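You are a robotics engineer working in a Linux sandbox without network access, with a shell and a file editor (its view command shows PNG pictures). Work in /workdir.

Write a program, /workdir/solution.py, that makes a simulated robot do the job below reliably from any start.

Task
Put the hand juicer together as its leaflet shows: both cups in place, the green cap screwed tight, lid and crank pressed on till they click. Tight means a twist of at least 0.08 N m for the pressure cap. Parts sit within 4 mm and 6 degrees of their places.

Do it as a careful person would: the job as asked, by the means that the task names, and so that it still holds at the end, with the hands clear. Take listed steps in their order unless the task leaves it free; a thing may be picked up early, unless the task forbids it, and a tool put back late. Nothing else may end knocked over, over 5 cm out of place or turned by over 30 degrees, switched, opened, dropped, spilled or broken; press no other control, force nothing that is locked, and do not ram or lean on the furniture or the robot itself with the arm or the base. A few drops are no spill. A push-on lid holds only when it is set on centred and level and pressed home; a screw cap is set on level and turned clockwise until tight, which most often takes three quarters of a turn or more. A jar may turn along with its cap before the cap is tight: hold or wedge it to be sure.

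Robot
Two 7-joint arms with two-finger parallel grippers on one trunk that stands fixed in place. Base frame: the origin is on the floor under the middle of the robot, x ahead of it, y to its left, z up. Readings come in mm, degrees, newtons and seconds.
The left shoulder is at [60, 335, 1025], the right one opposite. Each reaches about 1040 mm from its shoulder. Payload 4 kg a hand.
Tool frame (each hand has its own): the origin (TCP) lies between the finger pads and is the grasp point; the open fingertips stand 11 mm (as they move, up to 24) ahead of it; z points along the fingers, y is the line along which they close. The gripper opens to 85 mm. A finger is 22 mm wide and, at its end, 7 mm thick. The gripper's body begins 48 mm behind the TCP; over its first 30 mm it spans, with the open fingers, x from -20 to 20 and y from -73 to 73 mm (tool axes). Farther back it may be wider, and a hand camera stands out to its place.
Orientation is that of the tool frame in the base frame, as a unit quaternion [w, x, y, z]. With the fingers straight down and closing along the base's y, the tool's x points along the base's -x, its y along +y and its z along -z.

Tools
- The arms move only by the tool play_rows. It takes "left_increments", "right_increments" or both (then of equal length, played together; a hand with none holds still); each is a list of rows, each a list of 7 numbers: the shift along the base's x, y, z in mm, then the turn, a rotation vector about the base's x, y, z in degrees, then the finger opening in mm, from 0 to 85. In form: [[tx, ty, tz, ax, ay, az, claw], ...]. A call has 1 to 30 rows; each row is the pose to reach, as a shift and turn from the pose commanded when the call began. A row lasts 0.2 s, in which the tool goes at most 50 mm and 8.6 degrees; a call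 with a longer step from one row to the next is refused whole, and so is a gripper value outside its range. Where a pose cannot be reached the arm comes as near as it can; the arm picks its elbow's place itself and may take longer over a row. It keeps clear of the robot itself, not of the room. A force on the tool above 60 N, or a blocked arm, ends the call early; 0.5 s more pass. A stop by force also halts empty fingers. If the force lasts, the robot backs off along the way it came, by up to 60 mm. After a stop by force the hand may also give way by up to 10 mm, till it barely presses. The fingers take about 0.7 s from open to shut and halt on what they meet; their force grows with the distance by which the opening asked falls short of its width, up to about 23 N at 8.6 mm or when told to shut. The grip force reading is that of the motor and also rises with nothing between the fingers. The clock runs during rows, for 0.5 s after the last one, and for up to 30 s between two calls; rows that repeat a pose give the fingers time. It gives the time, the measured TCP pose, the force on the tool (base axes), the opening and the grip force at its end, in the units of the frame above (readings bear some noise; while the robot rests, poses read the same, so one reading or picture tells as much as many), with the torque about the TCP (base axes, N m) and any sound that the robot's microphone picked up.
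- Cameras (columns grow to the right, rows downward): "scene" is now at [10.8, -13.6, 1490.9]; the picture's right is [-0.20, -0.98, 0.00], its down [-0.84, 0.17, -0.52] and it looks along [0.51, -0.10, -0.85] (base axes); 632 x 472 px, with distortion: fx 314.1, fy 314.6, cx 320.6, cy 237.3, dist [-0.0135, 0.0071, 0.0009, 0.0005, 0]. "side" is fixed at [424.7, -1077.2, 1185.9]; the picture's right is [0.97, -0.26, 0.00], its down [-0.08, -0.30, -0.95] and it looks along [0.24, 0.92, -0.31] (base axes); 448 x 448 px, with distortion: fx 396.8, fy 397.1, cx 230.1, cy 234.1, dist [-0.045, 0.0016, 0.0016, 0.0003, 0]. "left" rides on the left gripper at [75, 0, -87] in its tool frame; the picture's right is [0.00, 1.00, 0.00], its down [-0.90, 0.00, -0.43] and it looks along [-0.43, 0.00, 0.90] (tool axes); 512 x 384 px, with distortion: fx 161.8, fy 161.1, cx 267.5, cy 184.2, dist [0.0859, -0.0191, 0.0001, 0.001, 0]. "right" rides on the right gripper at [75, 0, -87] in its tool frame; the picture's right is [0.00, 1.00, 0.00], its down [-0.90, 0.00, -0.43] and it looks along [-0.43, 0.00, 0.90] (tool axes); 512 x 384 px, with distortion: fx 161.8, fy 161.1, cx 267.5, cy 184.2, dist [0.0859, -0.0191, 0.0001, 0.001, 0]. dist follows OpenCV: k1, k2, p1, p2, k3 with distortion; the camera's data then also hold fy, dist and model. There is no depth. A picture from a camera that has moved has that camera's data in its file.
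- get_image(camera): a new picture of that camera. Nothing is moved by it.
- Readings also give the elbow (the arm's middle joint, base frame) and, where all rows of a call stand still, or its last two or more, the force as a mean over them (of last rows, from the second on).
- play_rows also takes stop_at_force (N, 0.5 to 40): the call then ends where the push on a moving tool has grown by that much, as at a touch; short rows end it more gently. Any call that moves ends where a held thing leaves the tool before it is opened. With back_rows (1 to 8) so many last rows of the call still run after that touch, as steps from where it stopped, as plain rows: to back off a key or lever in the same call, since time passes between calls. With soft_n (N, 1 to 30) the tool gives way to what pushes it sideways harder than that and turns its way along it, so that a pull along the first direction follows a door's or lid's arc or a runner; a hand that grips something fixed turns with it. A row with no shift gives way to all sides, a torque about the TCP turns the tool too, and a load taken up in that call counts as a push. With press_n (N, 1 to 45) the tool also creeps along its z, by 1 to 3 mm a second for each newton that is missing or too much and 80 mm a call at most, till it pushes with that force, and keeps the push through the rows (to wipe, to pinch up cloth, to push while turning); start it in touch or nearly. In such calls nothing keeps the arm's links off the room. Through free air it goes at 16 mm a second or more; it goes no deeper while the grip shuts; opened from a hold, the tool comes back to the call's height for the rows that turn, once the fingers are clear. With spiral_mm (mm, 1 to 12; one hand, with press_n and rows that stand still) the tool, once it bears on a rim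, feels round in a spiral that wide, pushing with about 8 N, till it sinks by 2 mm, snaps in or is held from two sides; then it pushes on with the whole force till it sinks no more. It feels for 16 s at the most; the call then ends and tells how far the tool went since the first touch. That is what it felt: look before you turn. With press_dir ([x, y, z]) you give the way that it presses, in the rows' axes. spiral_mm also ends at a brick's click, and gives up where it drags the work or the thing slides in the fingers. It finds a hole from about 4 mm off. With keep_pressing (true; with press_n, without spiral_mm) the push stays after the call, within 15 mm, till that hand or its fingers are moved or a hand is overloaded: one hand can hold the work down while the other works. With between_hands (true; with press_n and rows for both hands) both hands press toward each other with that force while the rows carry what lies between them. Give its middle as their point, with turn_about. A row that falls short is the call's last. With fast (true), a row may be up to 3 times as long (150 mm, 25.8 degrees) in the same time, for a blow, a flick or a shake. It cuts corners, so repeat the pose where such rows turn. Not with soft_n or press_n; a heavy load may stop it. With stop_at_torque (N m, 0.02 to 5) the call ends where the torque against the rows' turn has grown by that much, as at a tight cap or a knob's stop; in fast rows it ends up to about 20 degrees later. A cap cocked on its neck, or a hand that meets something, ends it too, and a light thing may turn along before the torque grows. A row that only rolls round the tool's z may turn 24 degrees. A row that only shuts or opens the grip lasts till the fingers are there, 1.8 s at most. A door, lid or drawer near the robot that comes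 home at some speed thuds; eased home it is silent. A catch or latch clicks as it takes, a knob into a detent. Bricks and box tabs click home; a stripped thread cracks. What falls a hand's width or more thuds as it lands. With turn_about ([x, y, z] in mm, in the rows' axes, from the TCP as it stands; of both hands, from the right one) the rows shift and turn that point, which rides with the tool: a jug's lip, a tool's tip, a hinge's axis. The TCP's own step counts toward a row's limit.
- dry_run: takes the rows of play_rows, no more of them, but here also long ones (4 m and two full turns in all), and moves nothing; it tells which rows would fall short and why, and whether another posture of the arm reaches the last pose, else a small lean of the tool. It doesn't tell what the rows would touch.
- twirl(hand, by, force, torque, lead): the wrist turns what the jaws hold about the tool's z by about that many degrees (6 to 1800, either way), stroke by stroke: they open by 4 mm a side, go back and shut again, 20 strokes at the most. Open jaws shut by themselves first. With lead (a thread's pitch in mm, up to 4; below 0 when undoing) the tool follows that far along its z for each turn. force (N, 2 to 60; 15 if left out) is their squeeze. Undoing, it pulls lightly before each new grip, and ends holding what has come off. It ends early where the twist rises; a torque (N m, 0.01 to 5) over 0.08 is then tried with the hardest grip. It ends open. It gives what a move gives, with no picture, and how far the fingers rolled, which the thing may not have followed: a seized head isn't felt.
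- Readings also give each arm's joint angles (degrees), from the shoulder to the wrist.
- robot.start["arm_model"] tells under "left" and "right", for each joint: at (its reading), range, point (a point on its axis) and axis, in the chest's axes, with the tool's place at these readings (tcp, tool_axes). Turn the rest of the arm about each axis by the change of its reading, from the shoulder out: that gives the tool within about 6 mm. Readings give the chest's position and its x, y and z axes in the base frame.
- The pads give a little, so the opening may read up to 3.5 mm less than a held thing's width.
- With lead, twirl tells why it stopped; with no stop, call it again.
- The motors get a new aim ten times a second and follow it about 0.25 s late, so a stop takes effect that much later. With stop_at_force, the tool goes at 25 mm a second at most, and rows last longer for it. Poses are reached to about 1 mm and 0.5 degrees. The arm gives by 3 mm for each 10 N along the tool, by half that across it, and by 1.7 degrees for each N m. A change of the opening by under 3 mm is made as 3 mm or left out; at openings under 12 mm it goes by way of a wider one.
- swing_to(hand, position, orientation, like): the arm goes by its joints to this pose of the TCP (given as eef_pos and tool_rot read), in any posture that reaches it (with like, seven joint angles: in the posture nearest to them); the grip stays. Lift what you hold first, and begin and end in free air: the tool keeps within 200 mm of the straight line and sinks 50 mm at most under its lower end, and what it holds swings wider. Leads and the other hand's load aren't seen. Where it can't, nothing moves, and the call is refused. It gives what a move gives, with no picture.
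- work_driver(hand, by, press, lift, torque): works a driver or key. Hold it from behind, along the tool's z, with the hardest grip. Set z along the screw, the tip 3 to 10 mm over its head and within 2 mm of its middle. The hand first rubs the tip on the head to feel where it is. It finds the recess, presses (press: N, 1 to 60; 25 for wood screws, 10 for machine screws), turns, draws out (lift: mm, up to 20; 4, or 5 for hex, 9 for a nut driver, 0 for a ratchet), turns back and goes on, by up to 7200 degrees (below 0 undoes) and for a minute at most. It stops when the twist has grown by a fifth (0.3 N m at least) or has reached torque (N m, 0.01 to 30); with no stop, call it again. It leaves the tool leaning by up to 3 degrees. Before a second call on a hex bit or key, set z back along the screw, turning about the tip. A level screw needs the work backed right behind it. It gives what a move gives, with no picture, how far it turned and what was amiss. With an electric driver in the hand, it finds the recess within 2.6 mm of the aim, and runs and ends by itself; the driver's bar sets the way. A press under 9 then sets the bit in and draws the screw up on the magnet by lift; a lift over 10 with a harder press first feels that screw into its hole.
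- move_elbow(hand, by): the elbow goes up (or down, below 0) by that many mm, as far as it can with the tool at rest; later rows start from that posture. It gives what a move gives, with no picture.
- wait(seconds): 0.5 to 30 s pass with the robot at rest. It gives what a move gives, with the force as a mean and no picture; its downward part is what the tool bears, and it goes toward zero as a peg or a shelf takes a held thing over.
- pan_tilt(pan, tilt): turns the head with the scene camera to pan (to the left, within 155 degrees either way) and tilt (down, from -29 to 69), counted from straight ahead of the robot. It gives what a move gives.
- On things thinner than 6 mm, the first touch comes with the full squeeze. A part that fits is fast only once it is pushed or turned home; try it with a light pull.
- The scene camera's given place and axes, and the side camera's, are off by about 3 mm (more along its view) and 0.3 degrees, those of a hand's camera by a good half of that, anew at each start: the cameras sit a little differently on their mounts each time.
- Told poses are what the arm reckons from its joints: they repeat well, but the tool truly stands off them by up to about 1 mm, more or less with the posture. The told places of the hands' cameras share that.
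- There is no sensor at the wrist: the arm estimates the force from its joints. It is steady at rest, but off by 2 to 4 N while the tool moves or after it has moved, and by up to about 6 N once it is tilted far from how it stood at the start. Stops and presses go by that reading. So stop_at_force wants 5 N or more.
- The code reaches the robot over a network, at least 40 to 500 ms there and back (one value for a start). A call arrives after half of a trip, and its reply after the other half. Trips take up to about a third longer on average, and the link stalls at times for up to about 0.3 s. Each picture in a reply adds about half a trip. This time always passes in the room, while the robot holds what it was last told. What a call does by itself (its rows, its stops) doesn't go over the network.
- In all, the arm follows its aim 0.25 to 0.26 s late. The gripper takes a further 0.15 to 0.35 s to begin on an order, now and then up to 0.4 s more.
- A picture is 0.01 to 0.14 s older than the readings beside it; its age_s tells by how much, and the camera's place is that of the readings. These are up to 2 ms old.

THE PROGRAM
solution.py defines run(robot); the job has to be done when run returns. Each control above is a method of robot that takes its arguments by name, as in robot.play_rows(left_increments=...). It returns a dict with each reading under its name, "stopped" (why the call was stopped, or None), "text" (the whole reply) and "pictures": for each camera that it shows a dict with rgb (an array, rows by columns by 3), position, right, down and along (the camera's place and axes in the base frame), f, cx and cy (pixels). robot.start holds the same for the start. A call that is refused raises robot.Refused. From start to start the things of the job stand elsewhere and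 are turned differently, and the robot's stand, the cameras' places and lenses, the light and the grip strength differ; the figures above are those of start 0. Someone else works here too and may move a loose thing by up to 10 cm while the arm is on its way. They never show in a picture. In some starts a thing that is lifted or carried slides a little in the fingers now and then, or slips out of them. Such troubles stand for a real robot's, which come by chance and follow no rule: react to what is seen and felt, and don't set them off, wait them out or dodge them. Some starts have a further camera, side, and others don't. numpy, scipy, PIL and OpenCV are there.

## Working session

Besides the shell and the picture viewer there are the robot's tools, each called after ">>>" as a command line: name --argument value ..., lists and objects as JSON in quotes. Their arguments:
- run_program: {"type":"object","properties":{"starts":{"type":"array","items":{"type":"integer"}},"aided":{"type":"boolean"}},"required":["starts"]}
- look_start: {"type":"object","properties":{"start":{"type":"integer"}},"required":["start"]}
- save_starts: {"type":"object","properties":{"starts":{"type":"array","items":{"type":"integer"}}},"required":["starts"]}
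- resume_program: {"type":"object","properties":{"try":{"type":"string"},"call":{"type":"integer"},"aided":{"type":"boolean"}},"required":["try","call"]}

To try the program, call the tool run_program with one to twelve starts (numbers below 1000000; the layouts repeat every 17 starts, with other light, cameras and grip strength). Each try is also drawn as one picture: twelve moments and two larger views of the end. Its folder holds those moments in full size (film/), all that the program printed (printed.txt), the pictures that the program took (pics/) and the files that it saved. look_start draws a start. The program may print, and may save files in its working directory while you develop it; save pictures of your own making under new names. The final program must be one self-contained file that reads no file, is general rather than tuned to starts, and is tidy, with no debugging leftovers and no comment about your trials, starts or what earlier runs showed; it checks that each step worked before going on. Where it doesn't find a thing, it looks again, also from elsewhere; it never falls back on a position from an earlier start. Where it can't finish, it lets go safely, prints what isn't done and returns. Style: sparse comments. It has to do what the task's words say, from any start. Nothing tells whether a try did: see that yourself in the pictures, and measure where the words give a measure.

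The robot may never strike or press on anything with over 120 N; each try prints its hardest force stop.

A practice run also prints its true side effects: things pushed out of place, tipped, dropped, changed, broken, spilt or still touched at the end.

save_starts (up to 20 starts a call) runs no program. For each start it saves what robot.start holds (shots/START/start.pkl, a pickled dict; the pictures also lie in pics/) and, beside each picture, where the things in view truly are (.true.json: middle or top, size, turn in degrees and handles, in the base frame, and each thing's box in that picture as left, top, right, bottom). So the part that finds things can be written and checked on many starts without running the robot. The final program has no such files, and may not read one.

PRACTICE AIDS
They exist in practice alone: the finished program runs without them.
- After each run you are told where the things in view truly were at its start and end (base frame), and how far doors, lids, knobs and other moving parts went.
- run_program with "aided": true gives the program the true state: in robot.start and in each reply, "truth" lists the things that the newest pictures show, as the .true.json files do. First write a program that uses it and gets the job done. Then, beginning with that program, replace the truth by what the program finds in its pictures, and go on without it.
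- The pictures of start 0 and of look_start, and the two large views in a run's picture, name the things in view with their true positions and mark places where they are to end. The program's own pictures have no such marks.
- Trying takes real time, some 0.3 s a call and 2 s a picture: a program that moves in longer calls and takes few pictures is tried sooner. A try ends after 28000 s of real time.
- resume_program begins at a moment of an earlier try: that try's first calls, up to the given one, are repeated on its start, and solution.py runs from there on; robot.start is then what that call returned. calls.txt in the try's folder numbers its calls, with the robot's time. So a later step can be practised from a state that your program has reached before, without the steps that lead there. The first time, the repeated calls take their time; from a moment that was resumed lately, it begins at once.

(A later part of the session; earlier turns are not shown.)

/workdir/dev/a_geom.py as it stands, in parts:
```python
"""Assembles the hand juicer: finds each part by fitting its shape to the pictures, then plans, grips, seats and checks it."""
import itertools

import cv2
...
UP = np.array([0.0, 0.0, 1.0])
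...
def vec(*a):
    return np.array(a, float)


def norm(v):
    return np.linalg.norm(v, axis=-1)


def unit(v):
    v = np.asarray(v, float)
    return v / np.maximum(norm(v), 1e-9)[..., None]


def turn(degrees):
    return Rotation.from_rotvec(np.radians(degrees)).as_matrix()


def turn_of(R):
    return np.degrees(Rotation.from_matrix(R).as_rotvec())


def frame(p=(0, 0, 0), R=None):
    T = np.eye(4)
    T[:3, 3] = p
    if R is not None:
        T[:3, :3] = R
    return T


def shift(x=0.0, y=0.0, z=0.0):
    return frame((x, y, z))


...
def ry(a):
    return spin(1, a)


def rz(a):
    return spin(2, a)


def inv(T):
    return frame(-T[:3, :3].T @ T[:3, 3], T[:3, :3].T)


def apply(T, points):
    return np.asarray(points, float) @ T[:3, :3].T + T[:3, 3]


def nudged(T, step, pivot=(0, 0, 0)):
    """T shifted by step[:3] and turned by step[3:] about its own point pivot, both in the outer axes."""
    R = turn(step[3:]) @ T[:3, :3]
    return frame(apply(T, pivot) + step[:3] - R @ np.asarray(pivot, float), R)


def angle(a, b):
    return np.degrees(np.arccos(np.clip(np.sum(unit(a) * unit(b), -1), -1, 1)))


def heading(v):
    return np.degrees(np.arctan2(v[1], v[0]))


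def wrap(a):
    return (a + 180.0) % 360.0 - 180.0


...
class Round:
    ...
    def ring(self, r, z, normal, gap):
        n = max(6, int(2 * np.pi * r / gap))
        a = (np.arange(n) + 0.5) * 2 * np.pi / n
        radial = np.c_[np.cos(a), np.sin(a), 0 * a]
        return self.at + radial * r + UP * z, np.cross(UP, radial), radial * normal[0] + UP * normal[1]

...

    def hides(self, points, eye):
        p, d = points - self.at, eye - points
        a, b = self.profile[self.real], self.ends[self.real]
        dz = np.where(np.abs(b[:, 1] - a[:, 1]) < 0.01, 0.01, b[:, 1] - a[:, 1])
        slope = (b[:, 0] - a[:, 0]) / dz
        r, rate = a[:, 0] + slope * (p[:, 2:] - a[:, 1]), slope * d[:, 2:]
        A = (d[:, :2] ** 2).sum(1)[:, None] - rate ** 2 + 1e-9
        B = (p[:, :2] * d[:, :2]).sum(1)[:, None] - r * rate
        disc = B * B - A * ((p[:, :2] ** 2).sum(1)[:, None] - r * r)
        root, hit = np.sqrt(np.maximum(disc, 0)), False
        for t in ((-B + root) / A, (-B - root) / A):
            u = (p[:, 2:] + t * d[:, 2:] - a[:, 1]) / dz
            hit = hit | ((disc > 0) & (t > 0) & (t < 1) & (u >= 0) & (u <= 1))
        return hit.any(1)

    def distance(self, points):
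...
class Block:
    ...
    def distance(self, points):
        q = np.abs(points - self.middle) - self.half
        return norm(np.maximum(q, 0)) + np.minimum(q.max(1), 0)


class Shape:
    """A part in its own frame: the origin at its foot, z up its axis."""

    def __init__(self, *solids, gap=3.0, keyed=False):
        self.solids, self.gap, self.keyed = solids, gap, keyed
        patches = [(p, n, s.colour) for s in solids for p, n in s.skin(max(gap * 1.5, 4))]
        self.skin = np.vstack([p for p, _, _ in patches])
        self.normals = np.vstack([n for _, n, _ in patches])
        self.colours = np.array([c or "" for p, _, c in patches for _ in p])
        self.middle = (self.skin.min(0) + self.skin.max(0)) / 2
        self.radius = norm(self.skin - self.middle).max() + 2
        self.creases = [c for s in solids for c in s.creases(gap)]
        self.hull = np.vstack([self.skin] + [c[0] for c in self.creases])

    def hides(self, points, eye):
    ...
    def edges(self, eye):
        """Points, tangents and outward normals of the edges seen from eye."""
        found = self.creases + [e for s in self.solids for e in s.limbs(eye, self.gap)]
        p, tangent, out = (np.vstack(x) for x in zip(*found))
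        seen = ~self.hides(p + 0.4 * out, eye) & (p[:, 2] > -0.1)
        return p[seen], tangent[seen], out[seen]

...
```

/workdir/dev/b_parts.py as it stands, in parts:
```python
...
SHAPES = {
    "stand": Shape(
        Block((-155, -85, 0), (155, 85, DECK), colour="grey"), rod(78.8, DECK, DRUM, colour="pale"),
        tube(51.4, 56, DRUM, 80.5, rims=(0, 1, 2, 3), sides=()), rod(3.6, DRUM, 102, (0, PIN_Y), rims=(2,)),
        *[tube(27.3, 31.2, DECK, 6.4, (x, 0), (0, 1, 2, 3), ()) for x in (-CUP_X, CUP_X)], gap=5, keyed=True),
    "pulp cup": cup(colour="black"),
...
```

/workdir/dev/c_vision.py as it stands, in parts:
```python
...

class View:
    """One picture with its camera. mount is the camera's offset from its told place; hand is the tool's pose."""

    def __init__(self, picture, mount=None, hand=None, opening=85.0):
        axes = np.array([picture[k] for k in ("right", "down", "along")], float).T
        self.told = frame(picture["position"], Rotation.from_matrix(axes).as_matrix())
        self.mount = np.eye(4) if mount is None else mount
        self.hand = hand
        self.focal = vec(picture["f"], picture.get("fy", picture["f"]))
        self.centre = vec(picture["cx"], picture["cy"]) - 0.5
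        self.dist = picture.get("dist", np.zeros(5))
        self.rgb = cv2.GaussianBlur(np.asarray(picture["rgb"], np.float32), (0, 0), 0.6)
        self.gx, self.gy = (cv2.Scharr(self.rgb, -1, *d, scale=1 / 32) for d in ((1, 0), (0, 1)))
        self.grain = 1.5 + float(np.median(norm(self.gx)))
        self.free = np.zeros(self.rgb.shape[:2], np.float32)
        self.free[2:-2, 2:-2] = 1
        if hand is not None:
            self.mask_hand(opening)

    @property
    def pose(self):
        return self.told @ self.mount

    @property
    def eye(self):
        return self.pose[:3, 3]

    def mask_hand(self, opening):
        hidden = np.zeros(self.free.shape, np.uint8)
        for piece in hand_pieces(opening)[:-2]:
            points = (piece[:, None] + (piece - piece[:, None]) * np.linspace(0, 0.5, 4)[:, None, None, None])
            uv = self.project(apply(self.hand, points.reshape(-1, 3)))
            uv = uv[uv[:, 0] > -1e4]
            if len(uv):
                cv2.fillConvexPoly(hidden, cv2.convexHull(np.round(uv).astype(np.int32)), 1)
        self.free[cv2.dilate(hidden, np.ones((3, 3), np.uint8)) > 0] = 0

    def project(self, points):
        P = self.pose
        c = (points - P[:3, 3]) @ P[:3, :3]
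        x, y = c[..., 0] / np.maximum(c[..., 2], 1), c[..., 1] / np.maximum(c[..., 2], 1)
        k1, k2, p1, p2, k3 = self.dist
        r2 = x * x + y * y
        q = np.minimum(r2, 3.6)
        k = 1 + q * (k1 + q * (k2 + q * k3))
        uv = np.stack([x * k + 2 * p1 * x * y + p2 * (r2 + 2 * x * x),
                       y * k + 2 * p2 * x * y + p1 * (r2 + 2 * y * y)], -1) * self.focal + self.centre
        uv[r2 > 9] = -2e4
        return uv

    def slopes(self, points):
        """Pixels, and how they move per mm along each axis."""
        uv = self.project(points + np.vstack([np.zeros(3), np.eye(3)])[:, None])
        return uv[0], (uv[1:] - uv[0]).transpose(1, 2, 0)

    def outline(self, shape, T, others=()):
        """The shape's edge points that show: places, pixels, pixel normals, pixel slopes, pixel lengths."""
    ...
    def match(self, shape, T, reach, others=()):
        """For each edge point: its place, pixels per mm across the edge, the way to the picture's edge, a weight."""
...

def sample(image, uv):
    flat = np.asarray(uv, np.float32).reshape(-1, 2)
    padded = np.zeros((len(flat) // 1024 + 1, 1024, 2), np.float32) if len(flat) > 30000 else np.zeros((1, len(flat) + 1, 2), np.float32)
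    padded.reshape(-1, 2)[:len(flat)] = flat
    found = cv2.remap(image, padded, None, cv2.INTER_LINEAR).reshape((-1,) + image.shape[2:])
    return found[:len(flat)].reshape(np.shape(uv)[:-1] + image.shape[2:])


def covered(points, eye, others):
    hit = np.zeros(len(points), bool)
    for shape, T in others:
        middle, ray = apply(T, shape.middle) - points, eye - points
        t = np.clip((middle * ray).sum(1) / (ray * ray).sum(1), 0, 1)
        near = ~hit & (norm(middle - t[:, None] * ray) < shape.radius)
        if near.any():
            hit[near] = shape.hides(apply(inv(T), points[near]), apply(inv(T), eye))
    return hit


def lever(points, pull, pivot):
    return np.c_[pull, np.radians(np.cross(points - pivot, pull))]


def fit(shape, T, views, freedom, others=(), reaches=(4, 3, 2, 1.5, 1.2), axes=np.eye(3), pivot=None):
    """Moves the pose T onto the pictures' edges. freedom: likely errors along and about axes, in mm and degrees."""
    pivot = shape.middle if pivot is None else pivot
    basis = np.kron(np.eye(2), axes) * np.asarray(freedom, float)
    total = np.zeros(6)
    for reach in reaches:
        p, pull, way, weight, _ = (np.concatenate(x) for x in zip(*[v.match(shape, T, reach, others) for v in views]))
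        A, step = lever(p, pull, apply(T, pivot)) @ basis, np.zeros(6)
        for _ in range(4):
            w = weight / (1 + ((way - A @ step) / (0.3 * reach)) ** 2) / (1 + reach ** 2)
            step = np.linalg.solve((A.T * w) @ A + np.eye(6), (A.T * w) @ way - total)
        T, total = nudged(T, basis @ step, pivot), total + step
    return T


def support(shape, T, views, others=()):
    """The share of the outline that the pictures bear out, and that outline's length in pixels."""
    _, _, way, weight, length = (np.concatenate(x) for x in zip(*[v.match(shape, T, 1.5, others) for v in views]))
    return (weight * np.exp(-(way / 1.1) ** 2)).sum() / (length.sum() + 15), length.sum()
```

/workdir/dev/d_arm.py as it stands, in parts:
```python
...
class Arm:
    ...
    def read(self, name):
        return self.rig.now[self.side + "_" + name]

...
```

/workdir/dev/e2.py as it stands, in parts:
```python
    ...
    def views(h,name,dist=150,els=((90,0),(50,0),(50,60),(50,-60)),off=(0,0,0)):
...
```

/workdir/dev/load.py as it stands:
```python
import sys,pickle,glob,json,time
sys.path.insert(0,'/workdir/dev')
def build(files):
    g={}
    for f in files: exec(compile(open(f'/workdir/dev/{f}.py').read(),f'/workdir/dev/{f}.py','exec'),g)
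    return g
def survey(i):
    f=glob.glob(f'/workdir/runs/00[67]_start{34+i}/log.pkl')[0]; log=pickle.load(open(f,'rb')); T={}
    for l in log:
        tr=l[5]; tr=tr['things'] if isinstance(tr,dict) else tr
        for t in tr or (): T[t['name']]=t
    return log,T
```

```bash
cd /workdir/dev
python3 - <<'E'
s=open('c_vision.py').read()
s=s.replace('''        if hand is not None:
            self.mask_hand(opening)
''','''        if hand is not None:
            self.mask_hand(opening)
        xx, xy, yy = ((a * b).sum(2) for a, b in ((self.gx, self.gx), (self.gx, self.gy), (self.gy, self.gy)))
        ways = np.dstack([xx - yy, 2 * xy]) * (self.free / (xx + yy + (3 * self.grain) ** 2))[..., None]
        self.ways = cv2.GaussianBlur(ways, (0, 0), 1.2)
        self.tones, self.likes = np.log(self.rgb + 8), {}

    def balance(self, board):
        """Takes the board's wood as the measure of colour and brightness."""
        grid = np.mgrid[-400:400:40j, -160:160:16j, 12:12:1j].reshape(3, -1).T
        uv = self.project(apply(board, grid))
        tones = sample(self.tones, uv[sample(self.free, uv) > 0.99])
        wood = tones[(tones[:, 0] - tones[:, 2] > 0.25) & (tones[:, 0] - tones[:, 1] < 0.33)]
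        if len(wood) < 20:
            wood = tones if len(tones) else self.tones.reshape(-1, 3)
        self.tones -= np.median(wood, 0)
        return self

    def like(self, colour):
        if colour not in self.likes:
            r, g, b = cv2.split(self.tones)
            self.likes[colour] = COLOURS[colour](r - g, g - b, g) * self.free
        return self.likes[colour]

    def paint(self, mask, points):
        uv = self.project(points)
        uv = uv[uv[:, 0] > -1e4]
        if len(uv):
            cv2.fillConvexPoly(mask, cv2.convexHull(np.round(uv).astype(np.int32)), 1)
''')
s=s.replace('''            uv = self.project(apply(self.hand, points.reshape(-1, 3)))
            uv = uv[uv[:, 0] > -1e4]
            if len(uv):
                cv2.fillConvexPoly(hidden, cv2.convexHull(np.round(uv).astype(np.int32)), 1)
''','''            self.paint(hidden, apply(self.hand, points.reshape(-1, 3)))
''')
s=s.replace('''class View:''','''def above(x, limit, width):
    return 0.5 + 0.5 * np.tanh((x - limit) / (2 * width))


# Functions of log red/green, log green/blue and log brightness, each relative to the board.
COLOURS = {
    "green": lambda a, b, v: above(-a, 0.2, 0.04) * above(b - a, 0.25, 0.05),
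    "orange": lambda a, b, v: above(a + b + 0.45 * v, 0.2, 0.06),
    "brown": lambda a, b, v: above(a - b, 0.03, 0.04) * above(a, 0.07, 0.04) * above(-v, 0.35, 0.1),
    "black": lambda a, b, v: above(-a - b - 0.15 * v, 0.0, 0.05) * above(-v, 0.45, 0.12),
    "steel": lambda a, b, v: above(-a - b, 0.0, 0.07) * above(-v, 0.0, 0.15),
    "grey": lambda a, b, v: above(-a - b, 0.15, 0.05),
    "pale": lambda a, b, v: above(-a - b, 0.15, 0.05) * above(v, -0.2, 0.1),
    "clear": lambda a, b, v: above(-a - b, 0.08, 0.05) * above(v, -0.7, 0.1),
}


class View:''')
a=s.index('def sample(');b=s.index('def covered(')
s=s[:a]+'''def sample(image, uv):
    flat = np.asarray(uv, np.float32).reshape(-1, 2)
    padded = np.zeros((len(flat) // 256 + 1, 256, 2), np.float32)
    padded.reshape(-1, 2)[:len(flat)] = flat
    found = cv2.remap(image, padded, None, cv2.INTER_LINEAR).reshape((-1,) + image.shape[2:])
    return found[:len(flat)].reshape(np.shape(uv)[:-1] + image.shape[2:])


'''+s[b:]
s+='''

def patches(shape, T, view, others):
    """Pixels and pixel slopes of the shape's coloured faces that show, by colour."""
    p, eye = shape.skin + 0.5 * shape.normals, apply(inv(T), view.eye)
    facing = np.flatnonzero(((shape.normals * unit(eye - p)).sum(1) > 0.3) & (shape.colours != ""))
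    facing = facing[::len(facing) // 80 + 1]
    facing = facing[~shape.hides(p[facing], eye)]
    p = apply(T, p[facing])
    uv, J = view.slopes(p)
    seen = (sample(view.free, uv) > 0.99) & ~covered(p, view.eye, others)
    colours = shape.colours[facing]
    return [(c, uv[seen & (colours == c)], J[seen & (colours == c)]) for c in sorted(set(colours[seen]))]


def colouring(shape, T, views, others=()):
    found = {}
    for view in views:
        for colour, uv, _ in patches(shape, T, view, others):
            found.setdefault(colour, []).extend(sample(view.like(colour), uv))
    return np.prod([np.mean(x) for x in found.values()]) ** (1 / len(found)) if found else 0.0


def scan(shape, T, views, others, radius, step, coloured=True):
    """The best level shift of the pose T, with its score."""
    ticks = np.arange(-radius, radius + 0.1, step)
    shifts = np.array(list(itertools.product(ticks, ticks)), np.float32)
    edge, count, tint, tinted = np.zeros(len(shifts)), 20, np.zeros(len(shifts)), 5

    def moved(uv, J):
        return uv + (shifts @ J[:, :, :2].reshape(-1, 2).T).reshape(len(shifts), -1, 2)

    for view in views:
        _, uv, n, J, _ = view.outline(shape, T, others)
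        uv, n, J = (x[::len(n) // 90 + 1] for x in (uv, n, J))
        doubled = np.c_[n[:, 0] ** 2 - n[:, 1] ** 2, 2 * n[:, 0] * n[:, 1]]
        edge += sample(view.ways, moved(uv, J)).reshape(len(shifts), -1) @ doubled.ravel()
        count += len(uv)
        for colour, uv, J in patches(shape, T, view, others) if coloured else ():
            tint += sample(view.like(colour), moved(uv[::2], J[::2])).sum(1)
            tinted += len(uv[::2])
    score = edge / count * (0.3 + tint / tinted)
    return score.max(), shift(*shifts[score.argmax()]) @ T


def calibrate(views, shape, T, freedom):
    """Corrects the cameras' mounts in place, from their own fingertips and from a shape that they all see."""
    mounts = list({id(v.mount): v.mount for v in views}.values())
    slack = vec(2, 2, 2.5, 0.2, 0.2, 0.2)
    scale = np.r_[freedom, np.tile(slack, len(mounts))]
    total = np.r_[np.zeros(6), np.concatenate([np.r_[m[:3, 3], turn_of(m[:3, :3])] / slack for m in mounts])]
    bare = {view: view.unmasked() for view in views if view.hand is not None}
    for reach in (4, 3, 2, 1.5, 1.2, 1.2):
        rows = []
        for view in views:
            column = 6 + 6 * [m is view.mount for m in mounts].index(True)
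            targets = [(view, shape, T, 0.1)] + ([(bare[view], PADS, view.hand, 1.0)] if view in bare else [])
            for seen_in, target, pose, trust in targets:
                p, pull, way, weight, _ = seen_in.match(target, pose, reach)
                A = np.zeros((len(p), len(scale)))
                A[:, :6] = lever(p, pull, apply(T, shape.middle)) * (target is shape)
                A[:, column:column + 6] = -lever(p, pull, view.eye) @ np.kron(np.eye(2), view.pose[:3, :3])
                rows.append((A * scale, way, weight * trust))
        step = robust_step(*(np.concatenate(x) for x in zip(*rows)), reach, total)
        total, change = total + step, (step * scale).reshape(-1, 6)
        T = nudged(T, change[0], shape.middle)
        for mount, d in zip(mounts, change[1:]):
            mount[:] = mount @ frame(d[:3], turn(d[3:]))
    return T
'''
s=s.replace('''        A, step = lever(p, pull, apply(T, pivot)) @ basis, np.zeros(6)
        for _ in range(4):
            w = weight / (1 + ((way - A @ step) / (0.3 * reach)) ** 2) / (1 + reach ** 2)
            step = np.linalg.solve((A.T * w) @ A + np.eye(6), (A.T * w) @ way - total)
''','''        step = robust_step(lever(p, pull, apply(T, pivot)) @ basis, way, weight, reach, total)
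''')
s=s.replace('''def fit(shape''','''def robust_step(A, way, weight, reach, so_far):
    step = np.zeros(len(so_far))
    for _ in range(4):
        w = weight / (1 + ((way - A @ step) / (0.3 * reach)) ** 2) / (1 + reach ** 2)
        step = np.linalg.solve((A.T * w) @ A + np.eye(len(step)), (A.T * w) @ way - so_far)
    return step


def fit(shape''')
s=s.replace('''    def project(self''','''    def unmasked(self):
        view = copy.copy(self)
        view.free = np.ones_like(self.free)
        return view

    def project(self''')
open('c_vision.py','w').write(s)
s=open('a_geom.py').read()
s=s.replace("import itertools\n","import copy\nimport itertools\n")
s=s.replace('''gap=3.0, keyed=False):
        self.solids, self.gap, self.keyed = solids, gap, keyed''','''gap=3.0, keyed=False, shown=lambda p: p[:, 2] > -0.1):
        self.solids, self.gap, self.keyed, self.shown = solids, gap, keyed, shown''')
s=s.replace("& (p[:, 2] > -0.1)","& self.shown(p)")
s=s.replace('''        self.hull = np.vstack([self.skin] + [c[0] for c in self.creases])
''','''        self.corners = [s.corners() for s in solids]
        self.hull = np.vstack(self.corners)
''')
s=s.replace('''    def hides(self, points, eye):
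        p, d = points - self.at''','''    def corners(self):
        return np.vstack([self.ring(r, z, (0, 0), r / 4)[0] for r, z in self.profile if r])

    def hides(self, points, eye):
        p, d = points - self.at''')
s=s.replace('''    def hides(self, points, eye):
        d = eye - points + 1e-9''','''    def corners(self):
        return self.middle + self.half * np.array(list(itertools.product((-1, 1), repeat=3)))

    def hides(self, points, eye):
        d = eye - points + 1e-9''')
open('a_geom.py','w').write(s)
E
cat >> b_hand.py <<'E'


PADS = Shape(Block((-10.9, 42.7, -22), (9, 50.7, 11)), Block((-10.9, -50.7, -22), (9, -42.7, 11)), gap=1.5,
             shown=lambda p: (p[:, 2] > -15) & ((np.abs(p[:, 1]) < 50.6) | (p[:, 2] > 3)))
E
cat >> b_parts.py <<'E'
SHAPES["board"] = Shape(Block((-410, -165, 0), (410, 165, 12)), gap=12)
SHAPES["leaflet"] = Shape(Block((0, -210, 0), (3, 210, 297)), gap=10)

TABLE_Z, BOARD_Z, LEAFLET_LEAN = 740.0, 752.0, 27.0

# For each loose part: its most telling colour, that patch's radius, and the tilts in which the part can rest.
LOOKS = {
    "bowl": ("orange", 14, (0,)),
    "lid": ("pale", 50, (0,)),
    "strainer": ("black", 35, (0, 70, 50)),
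    "pulp cup": ("black", 28, (0, 87)),
    "auger": ("brown", 22, (0, 81)),
    "crank": ("orange", 12, (0, 90, -90)),
    "pusher": ("orange", 15, (0, 80)),
    "seal": ("orange", 16, (0, 25)),
    "cap": ("green", 13, (0, 90)),
    "juice cup": ("clear", 28, (0, 87)),
}
E
cat > e_find.py <<'E'


# ---------------------------------------------------------------- finding things

LOOSE = (8, 8, 6, 12, 12, 12)


def tilt_of(T):
    return angle(T[:3, 2], UP)


class World:
    """Where each thing is believed to be."""

    def __init__(self):
        self.poses = {}

    def others(self, *without):
        return [(SHAPES[n], T) for n, T in self.poses.items() if n not in without]

    def middle(self, name):
        return apply(self.poses[name], SHAPES[name].middle)

    def ground(self, points):
        local = np.abs(apply(inv(self.poses["board"]), points))
        return np.where((local[..., 0] < 410) & (local[..., 1] < 165), BOARD_Z, TABLE_Z)

    def rested(self, name, T):
        hull = apply(T, SHAPES[name].hull)
        return shift(z=self.ground(apply(T, SHAPES[name].middle)) - hull[:, 2].min()) @ T

    def find_fixture(self, name, views, xs, ys, yaws, z, lean=0.0):
        shape, others = SHAPES[name], self.others(name, "board")
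        tries = [scan(shape, shift(x, y, z) @ rz(yaw) @ ry(lean), views[:1], (), 60, 6, False)
                 for x in xs for y in ys for yaw in yaws]
        found = []
        for _, T in sorted(tries, key=lambda t: -t[0])[:8]:
            T = fit(shape, T, views[:1], (20, 20, 0, 0, 0, 6), others, (5, 4, 3, 2, 1.5))
            found.append((support(shape, T, views[:1], others)[0], T))
        score, T = max(found, key=lambda t: t[0])
        if score > 0.35:
            self.poses[name] = fit(shape, T, views, (5, 5, 0, 0, 0, 2), others)
        return score

    def find_stand(self, view):
        return self.find_fixture("stand", [view], range(380, 800, 110), range(-330, 340, 110), range(-180, 0, 9), BOARD_Z)

    def find_surroundings(self, views):
        stand = self.poses["stand"]
        pin = Shape(SHAPES["stand"].solids[3], gap=2)
        self.poses["stand"] = max((stand, stand @ rz(180)), key=lambda T: support(pin, T, views)[0])
        x, y = stand[:2, 3]
        a = self.find_fixture("board", views, x + vec(-130, -20, 90), y + vec(-110, 0, 110), np.arange(-105, -74, 1.5), TABLE_Z)
        b = self.find_fixture("leaflet", views, range(700, 1000, 110), range(-550, 560, 110), range(-20, 21, 4),
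                          TABLE_Z, LEAFLET_LEAN)
        return a, b

    def spots(self, name, views, count):
        """Places where the part's colour stands out and no known thing accounts for it."""
        colour, radius, _ = LOOKS[name]
        shape, step = SHAPES[name], 4.0
        height = shape.skin[shape.colours == colour, 2].mean()
        grid = np.stack(np.meshgrid(np.arange(230, 950, step), np.arange(-660, 660, step), indexing="ij"), -1)
        grid = np.dstack([grid, np.full(grid.shape[:2], BOARD_Z + 0.8 * height)])
        seen, found = np.full(grid.shape[:2], 0.3), np.zeros(grid.shape[:2])
        for view in views:
            taken = np.zeros(view.free.shape, np.uint8)
            for other, T in self.others(name, "board"):
                for corners in other.corners:
                    view.paint(taken, apply(T, corners))
            uv, free = view.project(grid), 1 - cv2.dilate(taken, np.ones((3, 3), np.uint8))
            weight = np.minimum(1, (view.focal[0] / norm(grid - view.eye) / 0.5) ** 2) * unit(view.eye - grid)[..., 2] ** 2
            seen += sample(view.free * free, uv) * weight
            found += sample(view.like(colour) * free, uv) * weight
        blurred = [cv2.GaussianBlur(found / seen, (0, 0), k * radius / step) for k in (0.6, 1.6)]
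        peaks = blurred[0] - blurred[1]
        peaks[peaks < cv2.dilate(peaks, np.ones((9, 9), np.uint8))] = 0
        order = np.argsort(-peaks.ravel())[:count]
        return [grid.reshape(-1, 3)[i] for i in order if peaks.ravel()[i] > max(0.02, 0.2 * peaks.max())]

    def rests(self, name, spot):
        colour, _, tilts = LOOKS[name]
        shape = SHAPES[name]
        anchor = shape.skin[shape.colours == colour].mean(0)
        turns = np.linspace(0, 360, int(np.clip(shape.radius * 0.6, 12, 72)), endpoint=False)
        for tilt in tilts:
            for yaw in turns if tilt or shape.keyed else (0,):
                T = rz(yaw) @ ry(tilt)
                yield tilt, self.rested(name, frame(spot - apply(T, anchor)) @ T)

    def crowded(self, name, T):
        skin = apply(T, SHAPES[name].skin[::3])
        return any((shape.distance(apply(inv(P), skin)) < -4).mean() > 0.1 for shape, P in self.others(name)
                   if norm(apply(P, shape.middle) - skin[0]) < shape.radius + 2 * SHAPES[name].radius)

    def score(self, name, T, views):
        shape, others = SHAPES[name], self.others(name)
        return support(shape, T, views, others)[0] * np.sqrt(colouring(shape, T, views, others))

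    def settle(self, name, T, views, reaches=(5, 4, 3, 2, 1.5, 1.2)):
        """Fits a loose part's pose; one that is nearly upright on the board or table is made exactly so."""
        shape, others = SHAPES[name], self.others(name)
        T = fit(shape, T, views, LOOSE[:5] + (12 * shape.keyed,), others, reaches, T[:3, :3])
        level = self.rested(name, frame(T[:3, 3]) @ rz(heading(T[:3, 0])))
        if tilt_of(T) < 12 and abs(level[2, 3] - T[2, 3]) < 5:
            level = shift(*(apply(T, shape.middle) - apply(level, shape.middle))[:2]) @ level
            level = fit(shape, level, views, (4, 4, 0.3, 0, 0, 4 * shape.keyed), others, reaches[-3:])
            if support(shape, level, views, others)[0] > 0.92 * support(shape, T, views, others)[0]:
                return level
        return T

    def search(self, name, views, count=4):
        """The best pose for a loose part anywhere in the views, with its score."""
        shape, others, found = SHAPES[name], self.others(name), [(0.0, None)]
        for spot in self.spots(name, views, count):
            near = [v for v in views if sample(v.free, v.project(spot[None]))[0] > 0.5 and not covered(spot[None], v.eye, others)[0]]
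            near = sorted(near, key=lambda v: norm(v.eye - spot) / v.focal[0])[:5]
            tries = {}
            for tilt, T in self.rests(name, spot):
                tries.setdefault(tilt, []).append(scan(shape, T, near[:4], others, 21, 3))
            best = max(s for group in tries.values() for s, _ in group)
            for group in tries.values():
                for s, T in sorted(group, key=lambda t: -t[0])[:3]:
                    if s > max(0.5 * best, 0.02):
                        T = self.settle(name, self.rested(name, T), near)
                        if not self.crowded(name, T):
                            found.append((self.score(name, T, near), T))
        self.found = sorted(found, key=lambda t: -t[0])
        return max(found, key=lambda t: t[0])
E
cat > tfind.py <<'E'
import os; os.environ['OMP_NUM_THREADS']=os.environ['OPENBLAS_NUM_THREADS']='1'
from load import *
globals().update(build(['a_geom','b_hand','b_parts','c_vision','e_find']))
cv2.setNumThreads(1)
TN={'bowl':'juicer bowl','lid':'juicer lid','seal':'seal ring','cap':'pressure cap','stand':'juicer stand','board':'juicer board','leaflet':'juicer leaflet'}
def boxmid(k): h=SHAPES[k].hull; return (h.min(0)+h.max(0))/2
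def one(i):
    t0=time.time(); log,T=survey(i); M={c:np.eye(4) for c in('left','right','scene')}
    V=[View(l[2],M[l[1]],l[3]) for l in log[:9]]; W=World(); s=W.find_stand(V[0])
    W.poses['stand']=calibrate(V,SHAPES['stand'],W.poses['stand'],(8,8,.5,0,0,2))
    a,b=W.find_surroundings(V)
    for v in V: v.balance(W.poses['board'])
    def err(k):
        t=T.get(TN.get(k,k))
        if t is None or k not in W.poses: return '?'
        P=W.poses[k]
        if k=='leaflet': return str(np.round(apply(frame(P[:3,3])@rz(heading(P[:3,1])-90),(96.5,0,133))-t['centre']))+' %.0f'%wrap(heading(P[:3,1])-180-t['yaw'])
        e=apply(P,boxmid(k))-t['centre']; r='%.1f'%norm(e)
        if t['tilt'] or tilt_of(P)>.1: r+='/t%.0f:%d'%(tilt_of(P),t['tilt'])
        if SHAPES[k].keyed and not t['tilt']: r+='/y%.1f'%wrap(heading(P[:3,0])-t['yaw'])
        return r+('!!' if norm(e)>4 else '')
    out=f'{i}: stand {s:.2f} {err("stand")} board {a:.2f} {err("board")} leaf {b:.2f} {err("leaflet")} {time.time()-t0:.0f}s\n   '
    for k in LOOKS:
        s,P=W.search(k,V)
        if P is not None: W.poses[k]=P
        sec=[x for x,Q in W.found if Q is None or norm(apply(Q,SHAPES[k].middle)-apply(P,SHAPES[k].middle))>8 or angle(Q[:3,2],P[:3,2])>20][0]
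        out+=f'{k[:5]} {s*100:.0f}({sec*100:.0f}) {err(k)}| '
    pickle.dump((W.poses,M),open(f'/workdir/dev/world{i}.pkl','wb'))
    return out+f'{time.time()-t0:.0f}s'
if __name__=='__main__':
    from multiprocessing import Pool
    for r in Pool(2).imap(one,[int(a) for a in sys.argv[1:]] or range(17)): print(r,flush=True)
E
time python3 tfind.py 0 3 6 13
```

```text
0: stand 0.69 5.0/y-0.5!! board 0.43 2.3 leaf 0.70 [2. 0. 0.] 0 3s
   bowl 32(6) 1.6/y0.1| lid 59(7) 0.6/y0.1| strai 42(18) 1.2/t51:51| pulp  40(22) 0.5| auger 34(30) 2.1/t1:0| crank 44(17) 1.2/t85:85| pushe 47(14) 0.6| seal 58(28) 0.6| cap 45(15) 1.4/t2:0| juice 44(34) 0.9| 25s
3: stand 0.67 1.1/y-0.1 board 0.59 2.0 leaf 0.59 [ 3. -0.  0.] -0 3s
   bowl 39(10) 1.8/y-0.4| lid 32(11) 11.3/t0:13!!| strai 33(33) 463.1/t49:70!!| pulp  60(20) 0.8| auger 42(21) 0.8| crank 60(17) 1.1/t88:86| pushe 63(18) 0.6| seal 79(6) 0.5| cap 51(50) 0.4/t89:90| juice 54(48) 0.4/t87:88| 26s
6: stand 0.67 1.1/y0.3 board 0.56 2.4 leaf 0.56 [2. 0. 0.] -0 3s
   bowl 30(7) 1.6/y-0.4| lid 70(10) 0.7/y0.7| strai 61(18) 0.3| pulp  55(18) 0.2| auger 47(26) 0.8| crank 51(16) 1.5/t85:86| pushe 53(16) 0.5| seal 53(29) 0.3/t32:32| cap 61(25) 0.2| juice 55(0) 0.7| 22s
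13: stand 0.66 4.4/y0.1!! board 0.52 9.4!! leaf 0.71 [3. 8. 0.] 2 3s
   bowl 35(9) 1.4/y-0.4| lid 58(10) 1.9/t9:9| strai 64(38) 0.9| pulp  48(32) 1.8| auger 37(26) 0.4| crank 49(30) 1.1/t87:86| pushe 46(19) 1.3| seal 59(33) 0.2/t4:0| cap 52(35) 0.3| juice 39(34) 261.5/t90:0!!| 20s
real	0m46.845s
user	1m32.072s
sys	0m0.363s
```

```bash
cd /workdir; ls; ls dev; wc -l dev/*.py
```

```text
crop.py
dev
pics
runs
shots
solution.py
start0
a_geom.py
b_hand.py
b_parts.py
c_vision.py
calib.pkl
d_arm.py
dims.py
e1.py
e2.py
e3.py
e4.py
e_find.py
fing.py
fitdims.py
fitdims2.py
lib0.py
load.py
ov.py
stats.py
stats2.py
tfind.py
view.py
world0.pkl
world13.pkl
world3.pkl
world6.pkl
  258 dev/a_geom.py
   26 dev/b_hand.py
   58 dev/b_parts.py
  252 dev/c_vision.py
   86 dev/d_arm.py
   22 dev/dims.py
   11 dev/e1.py
   23 dev/e2.py
   39 dev/e3.py
   26 dev/e4.py
  129 dev/e_find.py
   30 dev/fing.py
   50 dev/fitdims.py
   41 dev/fitdims2.py
   46 dev/lib0.py
   12 dev/load.py
   10 dev/ov.py
    9 dev/stats.py
   24 dev/stats2.py
   32 dev/tfind.py
   30 dev/view.py
 1214 total
```

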